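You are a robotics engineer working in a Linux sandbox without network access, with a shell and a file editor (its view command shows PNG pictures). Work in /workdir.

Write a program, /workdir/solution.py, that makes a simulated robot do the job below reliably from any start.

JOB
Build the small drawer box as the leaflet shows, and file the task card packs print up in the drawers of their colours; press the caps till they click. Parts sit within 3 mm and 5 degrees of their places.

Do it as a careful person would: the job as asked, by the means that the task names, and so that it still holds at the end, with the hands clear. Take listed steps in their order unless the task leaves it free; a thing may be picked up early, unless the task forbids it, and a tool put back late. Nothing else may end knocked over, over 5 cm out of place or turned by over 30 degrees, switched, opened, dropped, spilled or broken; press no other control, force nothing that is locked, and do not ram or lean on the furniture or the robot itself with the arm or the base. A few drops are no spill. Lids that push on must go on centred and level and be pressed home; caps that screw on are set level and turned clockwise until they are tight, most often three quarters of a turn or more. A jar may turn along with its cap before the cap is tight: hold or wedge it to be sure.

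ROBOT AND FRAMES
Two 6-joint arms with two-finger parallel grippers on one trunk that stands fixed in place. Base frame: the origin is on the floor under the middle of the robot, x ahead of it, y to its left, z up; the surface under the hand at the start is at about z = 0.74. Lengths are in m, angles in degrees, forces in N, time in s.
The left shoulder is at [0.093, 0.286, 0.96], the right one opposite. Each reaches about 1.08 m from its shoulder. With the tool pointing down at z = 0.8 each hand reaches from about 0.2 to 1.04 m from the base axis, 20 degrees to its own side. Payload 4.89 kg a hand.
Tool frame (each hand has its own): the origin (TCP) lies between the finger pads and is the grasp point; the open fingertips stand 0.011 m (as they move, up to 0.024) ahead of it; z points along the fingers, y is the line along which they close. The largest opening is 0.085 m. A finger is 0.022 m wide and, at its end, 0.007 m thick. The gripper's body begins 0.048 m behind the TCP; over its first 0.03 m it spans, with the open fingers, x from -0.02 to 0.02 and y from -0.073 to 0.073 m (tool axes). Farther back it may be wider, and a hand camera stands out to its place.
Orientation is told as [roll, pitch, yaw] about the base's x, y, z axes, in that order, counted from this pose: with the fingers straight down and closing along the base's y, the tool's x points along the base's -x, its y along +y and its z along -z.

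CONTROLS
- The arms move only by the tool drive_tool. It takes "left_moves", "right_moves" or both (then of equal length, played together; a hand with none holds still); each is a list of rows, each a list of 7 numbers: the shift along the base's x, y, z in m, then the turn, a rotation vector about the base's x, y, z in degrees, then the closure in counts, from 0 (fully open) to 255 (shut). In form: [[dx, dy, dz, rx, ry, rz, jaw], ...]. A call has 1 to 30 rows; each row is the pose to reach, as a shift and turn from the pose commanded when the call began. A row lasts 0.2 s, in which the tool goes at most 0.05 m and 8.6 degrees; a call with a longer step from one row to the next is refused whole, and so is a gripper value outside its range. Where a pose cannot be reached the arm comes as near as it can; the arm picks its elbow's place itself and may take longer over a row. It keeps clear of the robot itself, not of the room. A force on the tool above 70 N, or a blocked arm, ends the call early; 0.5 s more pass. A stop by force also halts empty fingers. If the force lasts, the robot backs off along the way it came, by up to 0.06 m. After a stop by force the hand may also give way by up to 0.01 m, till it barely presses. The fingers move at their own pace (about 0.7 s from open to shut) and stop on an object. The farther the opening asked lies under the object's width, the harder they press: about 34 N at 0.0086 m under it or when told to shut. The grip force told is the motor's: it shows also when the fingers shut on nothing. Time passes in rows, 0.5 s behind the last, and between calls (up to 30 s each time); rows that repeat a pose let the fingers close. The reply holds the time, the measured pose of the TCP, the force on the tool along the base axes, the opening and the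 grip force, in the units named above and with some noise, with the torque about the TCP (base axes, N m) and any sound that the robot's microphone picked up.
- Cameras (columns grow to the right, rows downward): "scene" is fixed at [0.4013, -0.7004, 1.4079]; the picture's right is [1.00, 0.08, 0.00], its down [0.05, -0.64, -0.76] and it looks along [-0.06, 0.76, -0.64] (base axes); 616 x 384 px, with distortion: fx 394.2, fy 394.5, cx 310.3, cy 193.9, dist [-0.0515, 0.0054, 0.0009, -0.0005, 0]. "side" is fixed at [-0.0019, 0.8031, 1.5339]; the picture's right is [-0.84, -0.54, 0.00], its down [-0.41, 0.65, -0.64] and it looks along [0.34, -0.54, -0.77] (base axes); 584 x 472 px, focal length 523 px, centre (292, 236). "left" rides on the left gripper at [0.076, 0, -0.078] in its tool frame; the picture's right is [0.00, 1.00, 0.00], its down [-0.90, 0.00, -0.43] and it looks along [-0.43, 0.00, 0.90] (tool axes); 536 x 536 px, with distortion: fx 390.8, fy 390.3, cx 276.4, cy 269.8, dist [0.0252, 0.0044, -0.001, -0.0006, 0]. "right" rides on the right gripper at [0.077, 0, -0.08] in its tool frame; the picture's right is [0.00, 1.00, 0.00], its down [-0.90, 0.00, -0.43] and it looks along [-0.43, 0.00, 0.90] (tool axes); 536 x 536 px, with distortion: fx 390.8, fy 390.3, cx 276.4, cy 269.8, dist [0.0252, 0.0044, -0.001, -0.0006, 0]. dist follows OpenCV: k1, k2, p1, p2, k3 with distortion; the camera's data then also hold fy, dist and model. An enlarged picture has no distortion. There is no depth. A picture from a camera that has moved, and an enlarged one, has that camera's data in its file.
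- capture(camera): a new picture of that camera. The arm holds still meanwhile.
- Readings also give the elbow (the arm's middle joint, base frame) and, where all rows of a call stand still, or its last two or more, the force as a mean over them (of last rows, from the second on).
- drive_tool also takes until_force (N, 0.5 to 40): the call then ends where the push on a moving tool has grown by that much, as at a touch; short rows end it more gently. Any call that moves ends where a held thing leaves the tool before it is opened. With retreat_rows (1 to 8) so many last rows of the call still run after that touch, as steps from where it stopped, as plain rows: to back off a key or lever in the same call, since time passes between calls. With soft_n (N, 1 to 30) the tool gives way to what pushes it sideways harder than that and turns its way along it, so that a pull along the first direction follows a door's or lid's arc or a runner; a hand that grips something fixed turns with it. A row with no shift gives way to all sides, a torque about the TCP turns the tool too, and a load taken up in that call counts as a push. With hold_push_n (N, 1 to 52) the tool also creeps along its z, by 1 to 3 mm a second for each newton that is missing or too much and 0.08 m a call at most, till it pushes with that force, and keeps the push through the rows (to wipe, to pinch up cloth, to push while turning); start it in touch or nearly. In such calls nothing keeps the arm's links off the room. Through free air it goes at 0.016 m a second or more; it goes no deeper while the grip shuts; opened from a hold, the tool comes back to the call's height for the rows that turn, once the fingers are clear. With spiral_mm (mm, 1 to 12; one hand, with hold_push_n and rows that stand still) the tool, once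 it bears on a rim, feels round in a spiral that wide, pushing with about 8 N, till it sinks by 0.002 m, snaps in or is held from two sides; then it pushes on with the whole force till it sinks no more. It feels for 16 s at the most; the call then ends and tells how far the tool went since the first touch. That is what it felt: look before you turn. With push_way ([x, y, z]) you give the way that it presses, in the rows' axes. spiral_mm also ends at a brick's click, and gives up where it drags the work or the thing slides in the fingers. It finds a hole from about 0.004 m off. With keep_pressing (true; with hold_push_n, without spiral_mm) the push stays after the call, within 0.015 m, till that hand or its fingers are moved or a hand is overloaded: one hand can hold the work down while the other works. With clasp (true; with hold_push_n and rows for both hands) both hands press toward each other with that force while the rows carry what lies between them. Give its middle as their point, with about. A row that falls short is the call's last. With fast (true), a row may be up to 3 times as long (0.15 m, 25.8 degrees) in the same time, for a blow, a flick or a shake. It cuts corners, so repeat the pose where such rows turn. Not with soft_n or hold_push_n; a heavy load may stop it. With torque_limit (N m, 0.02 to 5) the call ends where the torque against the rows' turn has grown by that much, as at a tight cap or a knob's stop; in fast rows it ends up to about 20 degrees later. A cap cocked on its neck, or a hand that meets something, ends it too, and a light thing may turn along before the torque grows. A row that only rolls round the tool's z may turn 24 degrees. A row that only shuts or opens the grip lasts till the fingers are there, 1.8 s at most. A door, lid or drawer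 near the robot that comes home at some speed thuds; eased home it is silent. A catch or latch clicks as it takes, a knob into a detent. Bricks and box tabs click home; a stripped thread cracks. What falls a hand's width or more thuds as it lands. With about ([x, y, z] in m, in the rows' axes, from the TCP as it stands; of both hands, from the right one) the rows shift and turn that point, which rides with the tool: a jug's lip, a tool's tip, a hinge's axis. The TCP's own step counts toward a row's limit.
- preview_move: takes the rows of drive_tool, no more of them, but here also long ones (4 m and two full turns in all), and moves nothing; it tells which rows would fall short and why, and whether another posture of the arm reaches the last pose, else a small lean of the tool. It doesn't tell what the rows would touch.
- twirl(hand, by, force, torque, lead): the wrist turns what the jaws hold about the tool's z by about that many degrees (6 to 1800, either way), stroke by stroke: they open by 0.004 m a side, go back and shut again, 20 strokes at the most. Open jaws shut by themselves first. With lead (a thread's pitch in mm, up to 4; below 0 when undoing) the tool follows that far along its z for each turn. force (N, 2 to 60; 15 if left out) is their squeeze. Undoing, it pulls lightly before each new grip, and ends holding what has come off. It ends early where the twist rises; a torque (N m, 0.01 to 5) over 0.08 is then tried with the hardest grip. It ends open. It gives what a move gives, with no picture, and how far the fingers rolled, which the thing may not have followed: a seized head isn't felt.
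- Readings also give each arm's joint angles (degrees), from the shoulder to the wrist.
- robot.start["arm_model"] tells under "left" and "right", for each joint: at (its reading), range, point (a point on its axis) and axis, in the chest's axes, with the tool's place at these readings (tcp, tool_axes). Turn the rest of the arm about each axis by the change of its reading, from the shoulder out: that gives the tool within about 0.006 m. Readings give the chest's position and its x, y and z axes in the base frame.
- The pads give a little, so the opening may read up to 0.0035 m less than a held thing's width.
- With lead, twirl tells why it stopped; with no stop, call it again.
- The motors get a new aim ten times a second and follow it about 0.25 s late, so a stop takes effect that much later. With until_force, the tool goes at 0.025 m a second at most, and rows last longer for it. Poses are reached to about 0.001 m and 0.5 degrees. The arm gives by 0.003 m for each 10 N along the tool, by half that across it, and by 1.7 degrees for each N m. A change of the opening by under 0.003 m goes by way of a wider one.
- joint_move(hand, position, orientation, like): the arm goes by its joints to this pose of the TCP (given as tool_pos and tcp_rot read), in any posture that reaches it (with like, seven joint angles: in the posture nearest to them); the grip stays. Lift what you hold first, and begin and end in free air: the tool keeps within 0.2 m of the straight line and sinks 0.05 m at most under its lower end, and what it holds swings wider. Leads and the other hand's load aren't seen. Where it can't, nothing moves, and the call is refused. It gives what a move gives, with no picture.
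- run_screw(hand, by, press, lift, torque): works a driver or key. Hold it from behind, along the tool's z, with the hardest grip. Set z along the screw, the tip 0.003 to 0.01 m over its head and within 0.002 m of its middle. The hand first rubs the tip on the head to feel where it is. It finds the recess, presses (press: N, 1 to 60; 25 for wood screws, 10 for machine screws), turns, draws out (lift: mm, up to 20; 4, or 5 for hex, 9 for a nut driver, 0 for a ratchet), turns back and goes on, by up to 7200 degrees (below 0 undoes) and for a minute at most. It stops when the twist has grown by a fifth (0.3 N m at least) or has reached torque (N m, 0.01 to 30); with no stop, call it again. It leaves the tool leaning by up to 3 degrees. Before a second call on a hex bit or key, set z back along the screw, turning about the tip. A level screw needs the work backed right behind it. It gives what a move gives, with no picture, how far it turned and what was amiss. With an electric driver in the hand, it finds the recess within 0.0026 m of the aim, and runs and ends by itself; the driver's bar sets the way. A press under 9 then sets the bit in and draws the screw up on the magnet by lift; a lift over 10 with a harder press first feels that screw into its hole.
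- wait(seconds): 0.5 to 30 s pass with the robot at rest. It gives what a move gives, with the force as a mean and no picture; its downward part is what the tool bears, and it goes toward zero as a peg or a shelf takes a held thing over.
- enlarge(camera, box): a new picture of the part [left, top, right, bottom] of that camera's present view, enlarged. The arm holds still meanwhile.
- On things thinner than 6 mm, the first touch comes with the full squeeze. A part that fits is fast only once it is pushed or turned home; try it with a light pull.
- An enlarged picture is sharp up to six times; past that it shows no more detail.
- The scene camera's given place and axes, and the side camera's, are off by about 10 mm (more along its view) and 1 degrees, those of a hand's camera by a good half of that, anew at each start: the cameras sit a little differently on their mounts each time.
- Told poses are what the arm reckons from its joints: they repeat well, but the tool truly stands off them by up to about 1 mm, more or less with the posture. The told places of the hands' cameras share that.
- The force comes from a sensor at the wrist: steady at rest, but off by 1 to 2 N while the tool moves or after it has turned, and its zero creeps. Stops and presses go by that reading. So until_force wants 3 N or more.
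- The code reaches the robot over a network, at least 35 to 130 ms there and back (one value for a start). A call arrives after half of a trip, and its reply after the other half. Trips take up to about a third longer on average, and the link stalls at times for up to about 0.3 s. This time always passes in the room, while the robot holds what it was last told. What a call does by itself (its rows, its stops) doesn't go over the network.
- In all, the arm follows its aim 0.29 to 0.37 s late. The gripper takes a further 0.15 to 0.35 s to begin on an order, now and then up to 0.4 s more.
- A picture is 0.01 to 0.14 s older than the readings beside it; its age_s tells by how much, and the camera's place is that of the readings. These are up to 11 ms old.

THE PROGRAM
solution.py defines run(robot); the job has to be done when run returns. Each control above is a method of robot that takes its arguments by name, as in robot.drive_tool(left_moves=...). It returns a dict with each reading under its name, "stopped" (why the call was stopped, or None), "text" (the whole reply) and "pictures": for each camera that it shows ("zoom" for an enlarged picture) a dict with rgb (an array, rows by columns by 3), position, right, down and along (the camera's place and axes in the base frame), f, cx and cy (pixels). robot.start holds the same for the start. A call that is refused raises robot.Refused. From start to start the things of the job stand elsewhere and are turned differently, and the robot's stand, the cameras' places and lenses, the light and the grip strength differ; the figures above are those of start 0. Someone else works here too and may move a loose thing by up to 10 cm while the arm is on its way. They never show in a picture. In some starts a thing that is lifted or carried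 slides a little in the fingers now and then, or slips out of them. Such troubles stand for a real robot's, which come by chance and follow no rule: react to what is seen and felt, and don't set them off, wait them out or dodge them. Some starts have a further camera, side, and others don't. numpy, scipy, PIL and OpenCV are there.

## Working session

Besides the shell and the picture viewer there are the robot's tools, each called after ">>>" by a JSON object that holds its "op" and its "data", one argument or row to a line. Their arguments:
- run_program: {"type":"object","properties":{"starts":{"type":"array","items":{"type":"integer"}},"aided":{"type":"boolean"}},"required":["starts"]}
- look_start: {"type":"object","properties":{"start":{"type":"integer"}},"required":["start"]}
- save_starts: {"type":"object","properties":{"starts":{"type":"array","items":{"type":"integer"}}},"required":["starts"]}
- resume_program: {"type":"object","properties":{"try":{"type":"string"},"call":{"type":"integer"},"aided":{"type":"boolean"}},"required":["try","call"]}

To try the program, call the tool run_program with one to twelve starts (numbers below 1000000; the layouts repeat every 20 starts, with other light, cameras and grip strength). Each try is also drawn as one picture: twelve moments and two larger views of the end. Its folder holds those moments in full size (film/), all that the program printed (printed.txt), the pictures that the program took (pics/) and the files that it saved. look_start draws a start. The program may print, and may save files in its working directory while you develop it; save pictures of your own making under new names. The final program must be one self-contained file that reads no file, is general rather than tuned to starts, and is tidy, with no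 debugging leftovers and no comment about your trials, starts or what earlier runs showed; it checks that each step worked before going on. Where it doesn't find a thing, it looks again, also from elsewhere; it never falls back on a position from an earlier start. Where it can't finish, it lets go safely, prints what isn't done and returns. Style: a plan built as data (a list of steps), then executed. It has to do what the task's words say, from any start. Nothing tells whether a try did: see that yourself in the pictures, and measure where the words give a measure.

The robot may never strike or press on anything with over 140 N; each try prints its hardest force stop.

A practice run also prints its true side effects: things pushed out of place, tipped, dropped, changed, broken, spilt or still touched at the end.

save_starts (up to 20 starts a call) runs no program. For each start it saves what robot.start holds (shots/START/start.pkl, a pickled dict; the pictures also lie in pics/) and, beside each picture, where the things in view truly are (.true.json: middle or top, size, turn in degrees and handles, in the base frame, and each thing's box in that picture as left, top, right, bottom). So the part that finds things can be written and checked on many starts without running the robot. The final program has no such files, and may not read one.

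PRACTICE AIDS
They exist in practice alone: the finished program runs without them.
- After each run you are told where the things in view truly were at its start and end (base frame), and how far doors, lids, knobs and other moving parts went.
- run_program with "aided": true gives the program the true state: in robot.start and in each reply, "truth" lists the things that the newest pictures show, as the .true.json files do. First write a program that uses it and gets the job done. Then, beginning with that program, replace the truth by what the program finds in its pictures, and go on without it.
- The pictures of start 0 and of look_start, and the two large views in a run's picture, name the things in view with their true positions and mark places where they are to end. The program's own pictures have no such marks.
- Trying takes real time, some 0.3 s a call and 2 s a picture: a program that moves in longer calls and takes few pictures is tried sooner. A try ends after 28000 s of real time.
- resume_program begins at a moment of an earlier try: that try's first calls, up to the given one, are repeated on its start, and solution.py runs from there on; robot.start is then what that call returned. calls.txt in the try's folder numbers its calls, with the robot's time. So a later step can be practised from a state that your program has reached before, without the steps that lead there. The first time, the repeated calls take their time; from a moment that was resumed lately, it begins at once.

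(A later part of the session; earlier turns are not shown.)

```bash
cd /workdir && wc -l src/*.py && cat src/a_core.py src/c_parts.py
```

```text
  252 src/a_core.py
  302 src/b_vision.py
  177 src/c_parts.py
  222 src/d_find.py
  395 src/e_bench.py
  491 src/f_job.py
 1839 total
"""Builds the card drawer box and files the task card packs in it.

Lengths are in mm and angles in degrees; poses are 4 x 4 matrices in the base frame.
"""
import itertools
from collections import Counter
from dataclasses import dataclass, field
from functools import cached_property, lru_cache

import cv2
import numpy as np
from scipy.optimize import least_squares
from scipy.spatial.transform import Rotation

# ---------------------------------------------------------------- poses


def shift(x=0.0, y=0.0, z=0.0):
    pose = np.eye(4)
    pose[:3, 3] = x, y, z
    return pose


def turn(x=0.0, y=0.0, z=0.0):
    pose = np.eye(4)
    pose[:3, :3] = cv2.Rodrigues(np.radians([x, y, z]))[0]
    return pose


def inverse(pose):
    return np.linalg.inv(pose)


def apply(pose, points):
    return np.asarray(points, float) @ pose[:3, :3].T + pose[:3, 3]


def unit(vectors):
    return vectors / np.maximum(np.linalg.norm(vectors, axis=-1, keepdims=True), 1e-9)


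def wrap(angle, period=360.0):
    return (angle + period / 2) % period - period / 2


def rotation_of(pose):
    return Rotation.from_matrix(pose[:3, :3]).as_rotvec(degrees=True)


def yaw_of(pose):
    return np.degrees(np.arctan2(pose[1, 0] - pose[0, 1], pose[0, 0] + pose[1, 1]))


def tilt_of(pose):
    return np.degrees(np.arccos(np.clip(pose[2, 2], -1, 1)))


def level(x, y, z, yaw=0.0):
    return shift(x, y, z) @ turn(z=yaw)


def raised(pose, height):
    return shift(z=height) @ pose


def distance(a, b):
    return np.linalg.norm(a[:3, 3] - b[:3, 3])


def angle(a, b):
    return np.linalg.norm(rotation_of(a @ inverse(b)))


def between(a, b, step, swing):
    """Poses on the straight way from a to b, at most step and swing apart."""
    move, spin = b[:3, 3] - a[:3, 3], rotation_of(inverse(a) @ b)
    count = int(max(np.linalg.norm(move) / step, np.linalg.norm(spin) / swing)) + 1
    return [shift(*move * k / count) @ a @ turn(*spin * k / count) for k in range(1, count + 1)]


# ---------------------------------------------------------------- hands

DOWN = turn(y=180)
FULL_GAP = 85.3
CAMERA_LEAN = 25.5
CAMERA_MOUNT = shift(77, 0, -80) @ turn(y=-CAMERA_LEAN) @ turn(z=90)


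class Setback(Exception):
    """A step did not work out; it may be tried again."""


def tool_pose(x, y, z, yaw=0.0, lean=0.0):
    """The tool pointing down; a positive lean takes the wrist away from the camera's side."""
    return shift(x, y, z) @ turn(z=yaw) @ turn(y=lean) @ DOWN


def fingertip(gap):
    """How far the fingertips stand ahead of the tool's origin at this opening."""
    return np.sqrt(57.5 ** 2 - (gap / 2 - 5.7) ** 2) - 33.1


def skin(solid, spacing):
    """Points all over a solid's faces."""
    spans = [np.linspace(a, b, int(np.ceil((b - a) / spacing)) + 1) for a, b in solid.T]
    points = np.array(list(itertools.product(*spans)))
    return points[((points == solid[0]) | (points == solid[1])).any(axis=1)]


@lru_cache(maxsize=None)
def gripper_points(gap):
    """Points on the fingers, the gripper's body and the camera, in the tool's frame."""
    y, z = gap / 2, fingertip(gap)
    finger = np.vstack([skin(box(11, (y, y + 7.5), (z, z - 38)), 6), skin(box(8, (y, y + 15), (z - 20, z - 45)), 9),
                        skin(box(14, (y, y + 30), (z - 45, z - 62)), 12), skin(box(20, (0, 64 + gap / 9), (z - 64, -90)), 14)])
    body = [box(45, 45, (-85, -200)), box((-52, 0), 20, (-65, -105)), box((60, 105), 22, (-70, -115))]
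    return np.vstack([finger, finger * [1, -1, 1], *(skin(solid, 18) for solid in body)])


class Hand:
    """One arm with its gripper and camera."""

    def __init__(self, robot, name):
        self.robot, self.name = robot, name
        self.side = 1 if name == "left" else -1
        self.base = np.array([60.0, 420.0 * self.side])
        self.rest = tool_pose(290, 850 * self.side, 1080, 40 * self.side)
        self.mount = CAMERA_MOUNT
        self.white = np.ones(3)
        self.lens = robot.start["pictures"][name]
        self.jaw, self.load, self.source, self.clicks = 0, None, None, 0
        self.read(robot.start)

    def read(self, reply):
        self.pose = shift(*np.multiply(reply[self.name + "_tool_pos"], 1000))
        spin = Rotation.from_euler("xyz", reply[self.name + "_tcp_rot"], degrees=True)
        self.pose[:3, :3] = spin.as_matrix() @ DOWN[:3, :3]
        self.gap = reply[self.name + "_finger_gap"] * 1000
        self.force = np.array(reply[self.name + "_wrist_force"])
        self.stopped, self.text = reply["stopped"], reply["text"]
        heard = str(reply.get("heard"))
        self.clicks += heard.count("snap") - heard.count("pop")

    def rows(self, poses):
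        rows, spin = [], np.zeros(3)
        for pose in poses:
            short = rotation_of(pose @ inverse(self.pose))
            spin = min(short, short - 360 * unit(short), key=lambda way: np.linalg.norm(way - spin))
            rows.append([*(pose[:3, 3] - self.pose[:3, 3]) / 1000, *spin, self.jaw])
        return {self.name + "_moves": np.round(rows, 6).tolist()}

    def drive(self, poses, **options):
        """Plays one row for each pose, till they are done or the robot stops."""
        poses = list(poses)
        while poses:
            count = next((k for k, pose in enumerate(poses[:30]) if angle(pose, self.pose) > 170), 30)
            lead_in = between(self.pose, poses[0], 49.5, 8.5)[:-1]
            if lead_in:
                poses = lead_in + poses
                continue
            self.read(self.robot.drive_tool(**self.rows(poses[:count]), **options))
            last, poses = poses[:count][-1], poses[count:]
            if f"{self.name} hand out of reach" in self.text and (distance(last, self.pose) > 8 or angle(last, self.pose) > 3):
                raise Setback(f"the {self.name} hand fell short")
            if self.stopped and "left the tool" in self.stopped:
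                raise Setback(f"something slipped out of the {self.name} hand")
            if self.stopped and not options:
                raise Setback(f"the {self.name} hand was {self.stopped}")
            if self.stopped:
                return

    def move(self, pose, step=45.0, rest=2, **options):
        self.drive(between(self.pose, pose, step, 8) + [pose] * rest, **options)

    def set_gap(self, gap):
        """Sets the opening that the next rows ask for."""
        self.jaw = round(float(np.interp(gap, [0, 18.4, 42.3, 65.2, FULL_GAP], [255, 200, 130, 60, 0])))

    def grip(self, gap):
        self.set_gap(gap)
        self.drive([self.pose])

    def rise(self, height):
        """Goes straight up and then opens fully."""
        self.move(raised(self.pose, height), step=25, rest=0)
        self.grip(FULL_GAP)

    def joints(self, pose):
        """Points along the wrist and the near end of the forearm."""
        heading = np.radians(self.heading(pose))
        across, wrist = np.array([-np.sin(heading), np.cos(heading), 0]), apply(pose, [0, 0, -240])
        knuckle = wrist - 100 * unit(np.cross(pose[:3, 2], across))
        return np.array([wrist, knuckle, *(knuckle + across * self.side * out for out in (65, 130))])

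    def body(self, pose, gap):
        """Points on the gripper and the wrist with the tool in this pose."""
        housings = self.joints(pose)[:, None] + 65 * unit(skin(box(1, 1, 1), 1))
        return np.vstack([apply(pose, gripper_points(round(gap))), *housings])

    def heading(self, pose):
        """The tool's yaw at which the wrist joint is in the middle of its range."""
        x, y = apply(pose, [0, 0, -240])[:2] - self.base
        return np.degrees(np.arctan2(y, x) + self.side * np.arcsin(min(1.0, 133 / np.hypot(x, y))))

    def wrist(self, pose):
        return wrap(yaw_of(pose @ DOWN) - self.heading(pose))

    def reaches(self, pose):
        wrist = apply(pose, [0, 0, -240])
        return (np.interp(wrist[2], [1010, 1190], [285, 210]) < np.linalg.norm(wrist[:2] - self.base)
                and np.linalg.norm(wrist[:2] - [130, -410 * self.side]) > 240
                and np.linalg.norm(wrist - [*self.base, 960]) < 855 and abs(self.wrist(pose)) < 168)

    def swing(self, a, b):
        """Poses from a to b that turn the way the wrist allows and keep off the arm's own base.

        A held thing turns about its own middle.
        """
        pivot = shift(*apply(self.load.offset, self.load.kind.middle)) if self.load else np.eye(4)
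        yaws = [self.heading(pose) + self.wrist(pose) for pose in (a, b)]
        leans = [rotation_of(turn(z=-yaw) @ pose @ DOWN) for yaw, pose in zip(yaws, (a, b))]
        start, end = (a @ pivot)[:3, 3], (b @ pivot)[:3, 3]
        nearest = min(290, *(np.linalg.norm(apply(pose, [0, 0, -240])[:2] - self.base) for pose in (a, b)))
        count = int(max(distance(a, b) / 42, (abs(yaws[1] - yaws[0]) + np.linalg.norm(leans[1] - leans[0])) / 8.3)) + 1
        poses = [a]
        for share in np.arange(1, count + 1) / count:
            yaw, lean = yaws[0] + share * (yaws[1] - yaws[0]), leans[0] + share * (leans[1] - leans[0])
            pose = level(*start + share * (end - start), yaw) @ turn(*lean) @ DOWN @ inverse(pivot)
            out = apply(pose, [0, 0, -240])[:2] - self.base
            poses += between(poses[-1], shift(*out * max(0, nearest / np.linalg.norm(out) - 1)) @ pose, 49, 8.4)
        return poses[1:]

    def follows(self, poses):
        """Whether the arm can go through these poses from where it is."""
        try:
            return "fall short" not in self.robot.preview_move(**self.rows(poses[::-(len(poses) // 30 + 1)][::-1]))["text"]
        except self.robot.Refused:
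            return True

    def look(self, points=None):
        """A picture from where the hand is, enlarged round these points if there are any."""
        if points is not None:
            local = apply(inverse(self.pose @ self.mount), points)
            pixels = local[:, :2] / np.maximum(local[:, 2:], 1) * self.lens["f"] + [self.lens["cx"], self.lens["cy"]]
            size = len(self.lens["rgb"])
            low, high = pixels.min(axis=0).clip(0, size), pixels.max(axis=0).clip(0, size)
            width = int(max(*(high - low), size / 5))
            if width < 0.85 * size:
                left, top = ((low + high - width) / 2).clip(0, size - width).astype(int).tolist()
                reply = self.robot.enlarge(camera=self.name, box=[left, top, left + width, top + width])
                return View(self, reply["pictures"]["zoom"])
        return View(self, self.robot.capture(camera=self.name)["pictures"][self.name])


# ---------------------------------------------------------------- parts
# Each part has its origin under its middle; x runs across the box and y to its back.

TABLE, BOARD = 740.0, 6.0
COLOURS = ("green", "yellow", "pink", "blue")
SIDES = (1, -1)
FLIPS = (turn(), turn(x=180), turn(y=180), turn(z=180))


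def patch(x, y, z, step=6.0):
    """Points that fill a level rectangle."""
    low, high = box(x, y, 0)
    spans = [np.linspace(a, b, int(np.ceil((b - a) / step)) + 1) for a, b in zip(low[:2], high[:2])]
    return np.array(list(itertools.product(*spans, [z])))


def loop(points, z):
    return [((*a, z), (*b, z)) for a, b in zip(points, points[1:] + points[:1])]


def border(x, y, z):
    return edges(box(x, y, (z, z)))


def short_edges(*solids):
    return [(a, b) for a, b in edges(*solids) if np.linalg.norm(np.subtract(a, b)) < 4]


def dots(lines, spacing=10.0):
    return Shape([], lines, spacing).points


def mirrored(items, axis=0):
    return [*items, *(np.multiply(item, 1 - 2 * np.eye(3)[axis]) for item in items)]


@dataclass(eq=False)
class Kind:
    """A kind of part.

    pattern lists (tint, whether it is there, points); twins are the turns that the pattern can't tell apart,
    and the part itself is the same again after a yaw by period. blocks lists (tint, solid) as seen from any side.
    """
    name: str
    shape: Shape
    pattern: list
    twins: tuple = ()
    period: int = 360
    blocks: list = field(default_factory=list)
    grips: list = field(default_factory=list)

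    def __post_init__(self):
        self.bounds = np.array([self.shape.solids[:, 0].min(axis=0), self.shape.solids[:, 1].max(axis=0)])
        self.middle = self.bounds.mean(axis=0)
        self.radius = np.linalg.norm(self.bounds[1] - self.middle)

    @property
    def centre(self):
        """The middle of its bulk, without knobs and handles."""
        return self.blocks[0][1].mean(axis=0)

    def turned(self, pose, spins):
        """The part's poses after each of these turns about its centre."""
        return [pose @ shift(*self.centre) @ spin @ shift(*-self.centre) for spin in spins]

    def tipped(self, tip):
        """The pose of the part at rest on the origin after it has rolled this far about its y."""
        points = apply(turn(y=tip), corners(self.bounds))
        return shift(-points[:, 0].mean(), 0, -points[:, 2].min()) @ turn(y=tip)


FLOOR, POST_TOP, PIN_TOP = 12.0, 141.5, 156.0
PINS = [(58.75 * x, 42.5 * y) for y in SIDES for x in SIDES]
FRONT_POST = [(53.5, -46), (64, -46), (64, -34), (61, -34), (61, -39), (56.5, -39), (56.5, -34), (53.5, -34)]
BACK_POST = [(53.5, 34), (56.5, 34), (56.5, 39), (61, 39), (61, 34), (64, 34), (64, 54), (53.5, 54),
             (53.5, 49.75), (58.5, 49.75), (58.5, 45.25), (53.5, 45.25)]
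POSTS = mirrored([box((53.5, 64), span, (FLOOR, POST_TOP)) for span in ((-46, -34), (34, 54))])
BASE = box(70, 60, (0, FLOOR))
FRAME = Kind("frame", Shape(
    [BASE, *POSTS, *(box((x - 2.5, x + 2.5), (y - 2.5, y + 2.5), (POST_TOP, PIN_TOP)) for x, y in PINS)],
    [*edges(BASE), *border(45, (-58.1, -48.9), FLOOR + 0.2), *(line for line in edges(*POSTS) if line[0][2] != line[1][2]),
     *mirrored(loop(FRONT_POST, POST_TOP) + loop(BACK_POST, POST_TOP)) * 3,
     *(line for x, y in PINS for line in ring(x, y, PIN_TOP, 1.6))]),
    [("navy", True, patch(64, (-42, 54), 10, 12)), ("white", True, patch(40, (-54, -53), 10)),
     ("navy", False, dots(border(77, 67, 7), 15))], (turn(z=180),))

RUNNERS = [box((-10.25, -5.25), 43, (z - 3, z)) for z in (33, 66, 99)]
SIDE_SOLIDS = [box(1.75, 38.3, (0, 129)), box((-5.25, -1.75), 33.25, (0, 129)), *RUNNERS]
SIDE = Kind("side panel", Shape(SIDE_SOLIDS, edges(*SIDE_SOLIDS) + short_edges(*SIDE_SOLIDS[:2]) * 6),
            [*(("navy", True, patch((-2, -2), 31, z)) for z in (125, 112)),
             ("navy", False, np.vstack([patch((-2, -2), (44, 50), 125), patch((-2, -2), (-44, -50), 125)])),
             ("navy", False, np.vstack([patch((x, x), 30, 133) for x in (-11, 7)]))], (turn(z=180),))

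BACK_SOLID = box(57.75, 1.75, (0, 129))
BACK = Kind("back panel", Shape([BACK_SOLID], edges(BACK_SOLID) + short_edges(BACK_SOLID) * 12),
            [*(("navy", True, patch(53, 0, z)) for z in (125, 112)),
             ("navy", False, np.vstack(mirrored([patch((63, 69), 0, 125)]))),
             ("navy", False, np.vstack([patch(50, (y, y), 133) for y in (-8, 8)]))], (turn(y=90),), 180)

RIM = 28.0
WALLS = mirrored([box((49.5, 52.5), 43.75, (0, RIM))]) + mirrored([box(52.5, (40.75, 43.75), (0, RIM))], 1)
KNOB_LINES = [*mirrored([((7, -58, 14), (7, -52.5, 14)), ((3.8, -51, 14), (3.8, -44.5, 14))]),
              *(apply(shift(0, y, 14) @ turn(x=90), line) for y, radius in ((-61.25, 5.6), (-51.75, 6.8))
                for line in ring(0, 0, 0, radius)[:6])]
DRAWER = Kind("drawer", Shape(
    [*WALLS, box(52.5, 43.75, (0, 4.7)), box(1.5, 43.75, (0, 16.25)), box(4.5, (-61.25, -51.75), (9.5, 18.5))],
    [*edges(box(52.5, 43.75, (0, RIM))), *border(49.5, 40.75, RIM), *mirrored([((1.5, -40, 16.25), (1.5, 40, 16.25))]),
     *mirrored(border((1.5, 49.5), 40.75, 4.7)), *KNOB_LINES * 2]),
    [("strong", True, dots(border(46, 37, 22) + border(20, 15, 22))), ("strong", False, dots(border(60, 51, 16)))],
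    (*FLIPS[1:], *(turn(z=90) @ flip for flip in FLIPS)))

PACK = Kind("pack", Shape([box(20, 35, (0, 18))], edges(box(20, 35, (0, 18)), *mirrored([box(20, (7, 7), (0, 18))], 1)), 2),
            [("strong", True, patch(16, 4, 18)), *(("pale", True, part) for part in mirrored([patch(16, (12, 31), 18)], 1)),
             ("strong", False, dots(border(27, 14, 18), 6))])

LID = box(70, 56, (0, 5))
PLATE = Kind("top plate", Shape(
    [LID, box(30, 6, (19, 26)), *mirrored([box((22, 30), 5.5, (5, 19))])],
    [*edges(LID), *border(30, 6, 26), *(line for x, y in PINS for line in ring(x, y, 5, 3.9))]),
    [("navy", True, np.vstack(mirrored([patch(64, (18, 50), 4, 12)], 1))), ("metal", True, patch(25, 2, 26)),
     ("navy", False, dots(border(76, 62, 4), 15))], (turn(x=180),), 180)

CAP_RINGS = [ring(0, 0, z, radius, 32) for z, radius in ((0, 8), (12, 8), (15, 5))]
CAP = Kind("cap", Shape(
    [box(5.6, 5.6, (0, 12)), box(7.4, 3, (0, 12)), box(3, 7.4, (0, 12)), box(3.5, 3.5, (0, 15))],
    ring(0, 0, 0, 3.3, 16) + ring(0, 0, 15, 5, 16), 1.5,
    [*CAP_RINGS[0], *CAP_RINGS[1], *((a, b) for low, high in zip(CAP_RINGS, CAP_RINGS[1:]) for (a, _), (b, _) in zip(low, high))]),
    [("black", True, patch(4, 4, 9, 4)), ("black", False, dots(ring(0, 0, 9, 14, 16)))],
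    (turn(), turn(y=180), *(turn(z=yaw) @ turn(y=90) for yaw in range(0, 360, 30))), 30)

FRAME.blocks = [("navy", BASE)]
SIDE.blocks = [("navy", box((-5.25, 1.75), 38, (0, 129)))]
BACK.blocks = [("navy", BACK_SOLID)]
DRAWER.blocks = [("strong", box(52.5, 43.75, (0, RIM)))]
PACK.blocks = [("faint", PACK.bounds), ("strong", box(20, 7, (0, 18)))]
PLATE.blocks = [("navy", LID)]
CAP.blocks = [("black", box(7, 7, (0, 15)))]
# A pack's title and a drawer's knob tell which way round they lie.
MARKS = {PACK: patch(15, (20, 30), 18, 0.5), DRAWER: patch(9, (-62, -50), 16, 0.5)}

LEAFLET = Kind("leaflet", Shape([box(213, (0, 345), (-260, 0))], []), [])
LEAFLET_PLAN_VIEW = patch((61, 141), (22, 82), 0)


@dataclass(eq=False)
class Grip:
    """The tool's pose on a part, the part's width there and the opening to come with."""
    pose: np.ndarray
    width: float
    opening: int
    cost: float = 0.0


def grips(spots, yaws, width, opening, leans=(0, -12, 12, -25, 25), cost=0.0):
    """Grips whose fingertips end at these spots; those that lean by 45 degrees or more serve to turn a part over."""
    return [Grip(tool_pose(x, y, z, yaw, lean) @ shift(z=-fingertip(width) - abs(lean) % 45 / 12),
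                 width, opening, cost + abs(lean) / 6)
            for x, y, z in spots for yaw in yaws for lean in leans]


ACROSS, ALONG = (90, -90), (0, 180)
FRAME.grips = grips([(59 * side, y, 111) for side in SIDES for y in (-40, 44)], ACROSS, 10.4, 34, (0,))
SIDE.grips = grips([(-1.75, 0, 102.5)], ACROSS, 7, 26, (0, -15, 15))
BACK.grips = grips([(0, 0, 93)], ALONG, 3.5, 24, (0, -15, 15))
FRONT_GRIPS = grips([(x, -42.25, 8) for x in (-23, 23)], ALONG, 3, 22)
DRAWER.grips = (grips([(0, -2, 7)], ACROSS, 3, 22, (0, -12, 12, -22, 22)) + FRONT_GRIPS
                + grips([(x, 42.25, 8) for x in (-23, 23)], ALONG, 3, 22, cost=3))
FOOT_GRIPS = [grip for y, cost in ((-22, 0), (-13, 5)) for opening in (56, 48)
              for grip in grips([(0, y, 7)], ACROSS, 40, opening, cost=cost + (56 - opening) / 2)]
PACK.grips = (grips([(0, 0, 4)], ACROSS, 40, 56) + grips([(0, y, 4) for y in (-22, -11, 0, 11, 22)], ACROSS, 40, 48, cost=4)
              + grips([(0, 0, 4)], ALONG, 70, 84, cost=6) + grips([(0, 0, 9)], ALONG, 70, 84, (-45, 45, -135, 135), cost=6))
PLATE.grips = grips([(0, 0, 11)], ALONG, 12, 36)
CAP.grips = (grips([(0, 0, 4)], range(0, 360, 30), 16, 32, (0, -15, 15, -28, 28))
             + grips([(-1.2, 0, 4.5), (2, 0, 6)], ALONG, 16, 32, (-45, 45, -135, 135), cost=6))
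PUSH = tool_pose(0, -43.75, 14.5, -90, 27) @ shift(-11, 0, -fingertip(36))
```

```bash
cd /workdir && cat src/e_bench.py
```

```text
# ---------------------------------------------------------------- the bench

# Where each camera stands to see the whole table: x, y to its own side, z, yaw and lean.
SURVEY = ((370, 410, 1210, 0, 25), (620, 420, 1220, 0, 25), (500, 300, 1180, -60, 10), (640, 190, 1230, 0, 28),
          (400, 160, 1200, 0, 25), (360, 170, 1200, 0, -8), (400, 50, 1200, 0, -5))
HOVER, SAFE = 65.0, 1040.0


@dataclass(eq=False)
class Thing:
    """A part or a fixture; its offset counts from what carries it, else from the base.

    bound holds the carrier and the seat that it was last brought to.
    """
    kind: Kind
    colour: str = None
    offset: np.ndarray = None
    carrier: object = None
    lost: bool = True
    bound: tuple = None

    @property
    def name(self):
        return f"{self.colour} {self.kind.name}" if self.colour else self.kind.name

    @property
    def pose(self):
        return self.carrier.pose @ self.offset if self.carrier else self.offset

    def put(self, pose, carrier=None):
        self.offset, self.carrier, self.lost = inverse(carrier.pose) @ pose if carrier else pose, carrier, False

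    def rides_on(self, other):
        return self is other or self.carrier is other or isinstance(self.carrier, Thing) and self.carrier.rides_on(other)

    def hull(self, margin=0.0):
        return apply(self.pose, corners(self.kind.bounds + [[-margin], [margin]]))

    def distances(self, points):
        """How far each point is from this thing; below zero inside it."""
        solids = self.kind.bounds[None] if self.kind in (DRAWER, CAP) else self.kind.shape.solids
        beyond = np.abs(apply(inverse(self.pose), points)[:, None] - solids.mean(axis=1)) - (solids[:, 1] - solids[:, 0]) / 2
        return (np.linalg.norm(beyond.clip(0), axis=2) + beyond.max(axis=2).clip(None, 0)).min(axis=1)


def lies_at(thing, pose, slack=2.6, swing=4.5):
    error = inverse(pose) @ thing.pose
    twist = 0 if thing.kind is CAP else wrap(yaw_of(error), thing.kind.period)
    return (np.linalg.norm(apply(error, thing.kind.middle) - thing.kind.middle) < slack
            and np.hypot(tilt_of(error), twist) < swing)


def fixture(name, solid, pose):
    return Thing(Kind(name, Shape([solid], []), []), offset=pose, lost=False)


def find_leaflet(spots, views):
    """The leaflet on its stand: the widest steep plane that these spots lie in."""
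    spots = spots[(np.abs(spots[:, 2] - TABLE - 180) < 145) & (np.abs(spots[:, 1] - 80) < 450)]
    sparse = spots[np.unique(np.round(spots / 20), axis=0, return_index=True)[1]]
    best = []
    for a, b, c in np.random.default_rng(0).choice(sparse, (3000, 3)) if len(sparse) else []:
        normal = unit(np.cross(b - a, c - a))
        near = sparse[np.abs((sparse - a) @ normal) < 4]
        if 0.3 < abs(normal[2]) < 0.7 and len(near) > len(best):
            best = near
    if len(best) < 10:
        raise Setback("the leaflet is not to be seen")
    normal = np.linalg.svd(best - best.mean(axis=0), full_matrices=False)[2][2]
    normal *= np.sign(normal[2])
    across = unit(np.cross([0, 0, 1], normal))
    pose = shift(*best.mean(axis=0))
    pose[:3, :3] = np.c_[across, np.cross(normal, across), normal]
    pose = pose @ shift(y=(TABLE - pose[2, 3]) / pose[2, 1])
    # The navy plan view in the bottom row tells where the sheet lies within its plane.
    offsets = np.arange(-180, 181, 4)
    points = np.array([apply(pose @ shift(x), LEAFLET_PLAN_VIEW) for x in offsets])
    navy = sum(sample(np.float32(tinted(view, "navy") * view.open_area), view.project(points)) for view in views)
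    return Thing(LEAFLET, offset=pose @ shift(offsets[navy.mean(axis=1).argmax()]), lost=False)


def find_boards(views, middle):
    """The wooden boards that lie on the table round this point."""
    wood = np.uint8(chart(views, "wood", None, TABLE + BOARD) > 0.5)
    wood = cv2.morphologyEx(wood, cv2.MORPH_OPEN, np.ones((5, 5), np.uint8))
    count, labels = cv2.connectedComponents(cv2.dilate(wood, np.ones((5, 5), np.uint8)))
    boards = []
    for label in range(1, count):
        cells = np.argwhere((labels == label) & (wood > 0))[:, ::-1] * CELL + CHART_CORNER
        centre, size, yaw = cv2.minAreaRect(np.float32(cells))
        if len(cells) > 1500 and max(size) < 500 and np.linalg.norm(centre - middle) < 500:
            boards.append(fixture("board", box(size[0] / 2 + 1, size[1] / 2 + 1, (0, BOARD)), level(*centre, TABLE, yaw)))
    return boards


class Bench:
    """The two hands, and what is known of the things on the table."""

    def __init__(self, robot):
        self.hands = [Hand(robot, "left"), Hand(robot, "right")]
        self.frame, self.plate, self.back = Thing(FRAME), Thing(PLATE), Thing(BACK)
        self.sides, self.caps = [Thing(SIDE) for _ in SIDES], [Thing(CAP) for _ in PINS]
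        self.drawers = {colour: Thing(DRAWER, colour) for colour in COLOURS}
        self.packs = {colour: [Thing(PACK, colour) for _ in SIDES] for colour in COLOURS}
        self.parts = [self.plate, self.frame, self.back, *self.sides, *self.drawers.values(),
                      *itertools.chain(*self.packs.values()), *self.caps]
        self.boards, self.racks, self.leaflet, self.site, self.area = [], [], None, None, None
        self.tried = Counter()

    # -- room

    def around(self, *ignored):
        """Everything whose place is known, without these and what they carry."""
        return [thing for thing in (*self.parts, *self.boards, *self.racks, self.leaflet)
                if thing and thing.offset is not None and not any(thing.rides_on(other) for other in ignored if other)]

    def riders(self, carrier):
        return [thing for thing in self.parts if thing.carrier is carrier]

    def known(self):
        return [thing for thing in self.around(*self.boards, *self.racks) if not thing.lost]

    def screens(self, thing):
        """What may hide this thing from a camera."""
        return [(other.kind.shape, other.pose) for other in self.known() if other is not thing]

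    def gaps(self, points, *ignored):
        """How near these points come to each thing, where that is under 50 mm."""
        gaps = [50.0]
        for thing in self.around(*ignored):
            hull = thing.hull(50)
            near = points[((points > hull.min(axis=0)) & (points < hull.max(axis=0))).all(axis=1)]
            if len(near):
                gaps.append(thing.distances(near).min())
        return np.array(gaps)

    def path(self, hand, start, goal):
        """Poses that go up, over everything in the way and down to the goal; a load stays as low as it can."""
        def clearance(a, b):
            poses = between(raised(a, -a[2, 3]), raised(b, -b[2, 3]), 25, 9)
            points = np.vstack([part for pose in poses for part in (hand.body(pose, gap)[::2], apply(pose, load))])
            lowest = max(floor, TABLE + 25 - points[:, 2].min())
            return next((z for z in np.arange(lowest, 1200, 15) if self.gaps(points + [0, 0, z], hand).min() > margin), 1200)

        ends = start[2, 3], goal[2, 3]
        gap, margin, floor = (hand.gap, 22, min(ends)) if hand.load else (FULL_GAP, 30, max(ends))
        load = apply(hand.load.offset, skin(hand.load.kind.bounds, 12)) if hand.load else np.zeros((1, 3))
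        way = [start, *hand.swing(start, raised(goal, ends[0] - ends[1]))]
        heights = np.array([ends[0], *map(clearance, way, way[1:]), ends[1]])
        heights = np.minimum(np.maximum.accumulate(heights), np.maximum.accumulate(heights[::-1])[::-1])
        poses = [start]
        for pose, z in zip([*way[1:], goal], heights[1:]):
            if abs(z - poses[-1][2, 3]) > 0.1:
                corner = raised(poses[-1], z - poses[-1][2, 3])
                poses += [poses[-1], *between(poses[-1], corner, 45, 8), corner]
            poses.append(raised(pose, z - pose[2, 3]))
        return [*poses[1:], goal]

    def route(self, hand, goal):
        """Takes the hand to the goal, if need be by way of open air on its own side; gives whether it can."""
        poses = self.path(hand, hand.pose, goal)
        if not hand.follows(poses):
            via = tool_pose(450, 220 * hand.side, SAFE)
            poses = self.path(hand, hand.pose, via) + self.path(hand, via, goal)
            if not hand.follows(poses):
                return False
        hand.drive(poses)
        return True

    def make_way(self, hand):
        for other in sorted(self.hands, key=lambda other: other.pose[2, 3]):
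            if other is not hand and distance(other.pose, other.rest) > 30:
                self.route(other, other.rest)

    def travel(self, hand, goal):
        self.make_way(hand)
        if not self.route(hand, goal):
            raise Setback(f"the {hand.name} hand finds no way")

    # -- looking

    def peer(self, hand, pose):
        """Takes the open hand to a place to look from, if it can go there."""
        if self.gaps(hand.body(pose, FULL_GAP)).min() < 35:
            return False
        self.make_way(hand)
        hand.set_gap(FULL_GAP)
        return self.route(hand, pose)

    def look_at(self, thing, count=2, margin=15.0, hand=None):
        """Pictures of the thing and this much round it, from directions that differ."""
        middle, screens = apply(thing.pose, thing.kind.middle), self.screens(thing)
        marks = apply(thing.pose, skin(thing.kind.bounds, 30))
        options = []
        for arm, yaw, lean, far in itertools.product([hand] if hand else self.hands, range(0, 360, 30), (0, 12, 26, 40), (0, 70)):
            pose = tool_pose(*middle, yaw, lean) @ shift(*-arm.mount[:3, 3])
            back = (pose @ arm.mount)[:3, :3] @ [0, 0.12, -1]
            pose = shift(*back * (max(1.7 * (thing.kind.radius + margin) + 70, (SAFE - pose[2, 3]) / back[2]) + far)) @ pose
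            if arm.reaches(pose) and abs(arm.wrist(pose)) < 125:
                eye = (pose @ arm.mount)[:3, 3]
                hidden = np.mean(np.any([shape.hides(place, eye, marks) for shape, place in screens] or [[0]], axis=0))
                cost = 10 * hidden + far / 90 + np.linalg.norm(middle[:2] - arm.base) / 150
                options.append((cost, arm, pose, unit(eye - middle)))
        views, ways = [], []
        while options and len(views) < count:
            options.sort(key=lambda o: o[0] + angle(o[1].pose, o[2]) / 90 + sum(
                12 * max(0, 0.6 - np.linalg.norm(o[3] - way)) + 3 * (o[1] is not view.hand) for way, view in zip(ways, views)))
            _, arm, pose, way = options.pop(0)
            if self.peer(arm, pose):
                views.append(arm.look(thing.hull(margin)))
                ways.append(way)
        return views

    def confirm(self, thing, views, method=settle):
        """Whether the views show the thing about where it is thought to be; if so, its place is put right."""
        found = method(thing.kind, thing.pose, views, self.screens(thing))
        good = convincing(thing, found, views, self.screens(thing))
        if good:
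            thing.put(found.pose, thing.carrier)
        return good

    def taken(self, kind, pose):
        """Whether a known thing is where a part in this pose would be."""
        points = apply(pose, [kind.middle, [0, 0, 5]])
        return any(other.distances(points).min() < 3 or np.linalg.norm(points[0] - apply(other.pose, other.kind.middle)) < 14
                   for other in self.known() if other.kind is kind or other.kind is not DRAWER)

    def spot(self, things, views):
        """Looks for lost things of one sort in these views, and once more at each doubtful place."""
        def remoteness(pose):
            return min([distance(pose, other.pose) for other in self.parts if not other.lost], default=0) / 1500

        kind, colour = things[0].kind, things[0].colour
        candidates = [(likeness - remoteness(pose), pose) for likeness, pose in search(kind, colour, views)]
        candidates = sorted((entry for entry in candidates if entry[0] > 0.3 and not self.taken(kind, entry[1])), key=lambda entry: -entry[0])
        fits = [(likeness, identify(kind, pose, views, self.screens(None))) for likeness, pose in candidates[:2 * len(things) + 1]]
        for likeness, found in sorted(fits, key=lambda entry: -entry[0] - entry[1].support):
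            thing = next((thing for thing in things if thing.lost), None)
            if thing and likeness + found.support > 0.9 and not self.taken(kind, found.pose):
                candidate = Thing(kind, colour, found.pose)
                if likeness < (0.72 if kind is CAP else 0.55) or found.support < 0.7 or tilt_of(found.pose) > 45:
                    nearer = self.look_at(candidate)
                    found = identify(kind, found.pose, nearer, self.screens(None))
                    if not convincing(candidate, found, nearer, self.screens(None)):
                        continue
                thing.put(found.pose)
        return not any(thing.lost for thing in things)

    def overview(self, hand):
        """Pictures of this hand's half of the table, each time from slightly other places."""
        aside = 25 * wrap(self.tried[hand], 3)
        self.tried[hand] += 1
        poses = [tool_pose(x + aside, y * hand.side + 40 + aside, z, yaw * hand.side, lean) for x, y, z, yaw, lean in SURVEY]
        return [hand.look() for pose in poses if self.peer(hand, pose @ shift(*-CAMERA_MOUNT[:3, 3]))]

    def trace(self, thing, views):
        """Looks in these views for a thing that may have come to lie in any way."""
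        kind, screens = thing.kind, self.screens(thing)
        alike = [apply(other.pose, corners(solid)) for other in self.known() for solid in other.kind.shape.solids
                 if not other.rides_on(thing) and (other.colour == thing.colour or other is self.leaflet)]
        fits = [identify(kind, pose, views, screens) for pose in locate(kind, thing.colour, views, alike, thing.pose)]
        fits = [found for found in fits if not self.taken(kind, found.pose) and convincing(thing, found, views, screens)]
        if fits:
            thing.put(max(fits, key=lambda found: found.evidence).pose)
        return bool(fits)

    def find_again(self, thing):
        """Finds a thing that is not where it was: in its seat, round that place or anywhere on the table."""
        place = Thing(thing.kind, offset=level(*thing.pose[:2, 3], TABLE))
        if thing.bound:
            seated = Thing(thing.kind, thing.colour, thing.bound[1], thing.bound[0])
            if distance(seated.pose, raised(place.pose, seated.pose[2, 3] - TABLE)) < 60:
                found = close_look(thing.kind, seated.pose, self.look_at(seated), self.screens(thing))
                if found.support > 0.75:
                    thing.put(found.pose, seated.carrier)
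                    return
        thing.put(thing.pose)
        thing.lost = True
        views = self.look_at(place, 4, max(30, 170 - thing.kind.radius))
        if self.riders(thing) and self.confirm(thing, views, sweep) or thing is not self.frame and self.trace(thing, views):
            return
        if not self.spot([thing], views) and not self.spot([thing], [view for hand in self.hands for view in self.overview(hand)]):
            raise Setback(f"the {thing.name} is not to be seen")

    # -- handling

    def ways(self, thing, start, goals, holds):
        """Each hand, grip and goal by which the thing can go on from this pose; those with the most room come first."""
        def crowding(hand, tool, opening):
            points = hand.body(tool, opening)
            gaps = self.gaps(points, thing)
            return np.inf if min(gaps.min(), points[:, 2].min() - TABLE + 1) < 0.5 else np.sum((12 - gaps).clip(0) ** 2) / 10

        def suits(hand, tool):
            return tilt_of(tool @ DOWN) < 52 and hand.reaches(tool) and hand.reaches(raised(tool, HOVER))

        options = []
        for grip, hand in itertools.product(holds, self.hands):
            tool = start @ grip.pose
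            cost = grip.cost + 2 * self.tried[thing, grip] ** 2 + crowding(hand, tool, grip.opening) if suits(hand, tool) else np.inf
            for goal in goals if cost < np.inf else []:
                end = goal @ grip.pose
                if suits(hand, end):
                    effort = (abs(hand.wrist(tool)) + 2 * abs(hand.wrist(end))) / 120 + np.linalg.norm(tool[:2, 3] - hand.base) / 100
                    options.append([cost + effort, False, hand, grip, goal])
        while options:
            options.sort(key=lambda option: option[0])
            cost, complete, hand, grip, goal = options.pop(0)
            if not complete:
                options.append([cost + crowding(hand, goal @ grip.pose, min(grip.width + 8, FULL_GAP)), True, hand, grip, goal])
            elif cost < np.inf:
                yield hand, grip, goal

    def choose(self, thing, goals, holds):
        """The best hand, grip and goal that the arm can manage, if there are such."""
        for hand, grip, goal in self.ways(thing, thing.pose, goals, holds):
            tool, end = thing.pose @ grip.pose, goal @ grip.pose
            self.make_way(hand)
            if hand.follows(hand.swing(hand.pose, tool)[::-3][::-1] + hand.swing(tool, end)[::-3][::-1]):
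                return hand, grip, goal
        return None

    def approach(self, thing, hand, grip):
        """Brings the open fingers round the thing; gives whether it is still there between them."""
        hand.set_gap(FULL_GAP)
        self.travel(hand, raised(thing.pose @ grip.pose, HOVER))
        thought = thing.pose
        if not self.confirm(thing, [hand.look(thing.hull(12))], close_look):
            return False
        if not lies_at(thing, thought, 15, 15):
            raise Setback(f"the {thing.name} lies otherwise than it seemed")
        if thing.kind in (DRAWER, PACK, PLATE):
            thing.put(bedded(thing.pose), thing.carrier)
        tool = thing.pose @ grip.pose
        hand.grip(grip.opening)
        hand.move(raised(tool, thing.hull()[:, 2].max() + 35 - tool[2, 3]), rest=0)
        hand.move(tool, step=10, until_force=8)
        if distance(hand.pose, tool) < 2.5 and self.stays(thing, hand.look()):
            return True
        hand.rise(HOVER)
        return False

    def stays(self, thing, view, slack=3.5):
        found = fit(thing.kind.shape, thing.pose, [view], (2, 2, 1, 1, 1, 2), self.screens(thing))
        return found.evidence > -20 and distance(found.pose, thing.pose) < slack

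    def take(self, thing, goals, holds):
        """Grips the thing so that it can go to one of the goals; gives the hand and that goal, if there are such."""
        choice = self.choose(thing, goals, holds)
        if not choice:
            return None
        hand, grip, goal = choice
        self.tried[thing, grip] += 1
        if not self.approach(thing, hand, grip):
            self.lose(thing, "is not where it was seen")
        hand.grip(0)
        if abs(hand.gap - grip.width + 1) > 3.5:
            hand.grip(grip.opening)
            hand.rise(HOVER)
            self.lose(thing, "is not between the fingers")
        seen = apply(inverse(hand.pose), (thing.pose @ grip.pose)[:3, 3])
        thing.put(hand.pose @ shift(seen[0]) @ inverse(grip.pose), hand)
        hand.load, hand.source = thing, hand.pose
        return hand, goal

    def lose(self, thing, why):
        thing.lost = True
        raise Setback(f"the {thing.name} {why}")

    def check_load(self, hand, *views):
        """Measures how the held thing sits in the fingers, also where it has slid down or aside between them."""
        def measure(slide):
            return fit(thing.kind.shape, thing.pose @ pads @ slide @ inverse(pads), views, (2, 0.4, 2, 0.7, 3, 0.7),
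                       self.screens(thing), axes=pads @ inverse(slide))

        def likeliest(slides):
            return max(map(measure, slides), key=lambda found: min(found.support, found.count / 30)
                       - distance(found.pose @ pads, thing.pose @ pads) / 400 - angle(found.pose, thing.pose) / 150)

        thing = hand.load
        pads = inverse(thing.offset) @ shift(z=15)
        sags = [shift(*hand.pose[2, :3] * [-way, 0, -way]) for way in range(0, 19, 3)]
        found = likeliest(sags)
        if found.support < 0.8:
            found = likeliest(sag @ shift(x) @ turn(y=tip) for sag in sags[::2] for x in range(-12, 13, 6) for tip in range(-20, 21, 10))
        if found.support < 0.6:
            raise Setback(f"the {thing.name} does not sit in the fingers as it should")
        thing.put(found.pose, hand)

    def release(self, hand, carrier=None, wider=14.0):
        thing, hand.load = hand.load, None
        thing.put(thing.pose, carrier)
        hand.grip(min(hand.gap + wider, FULL_GAP))
```

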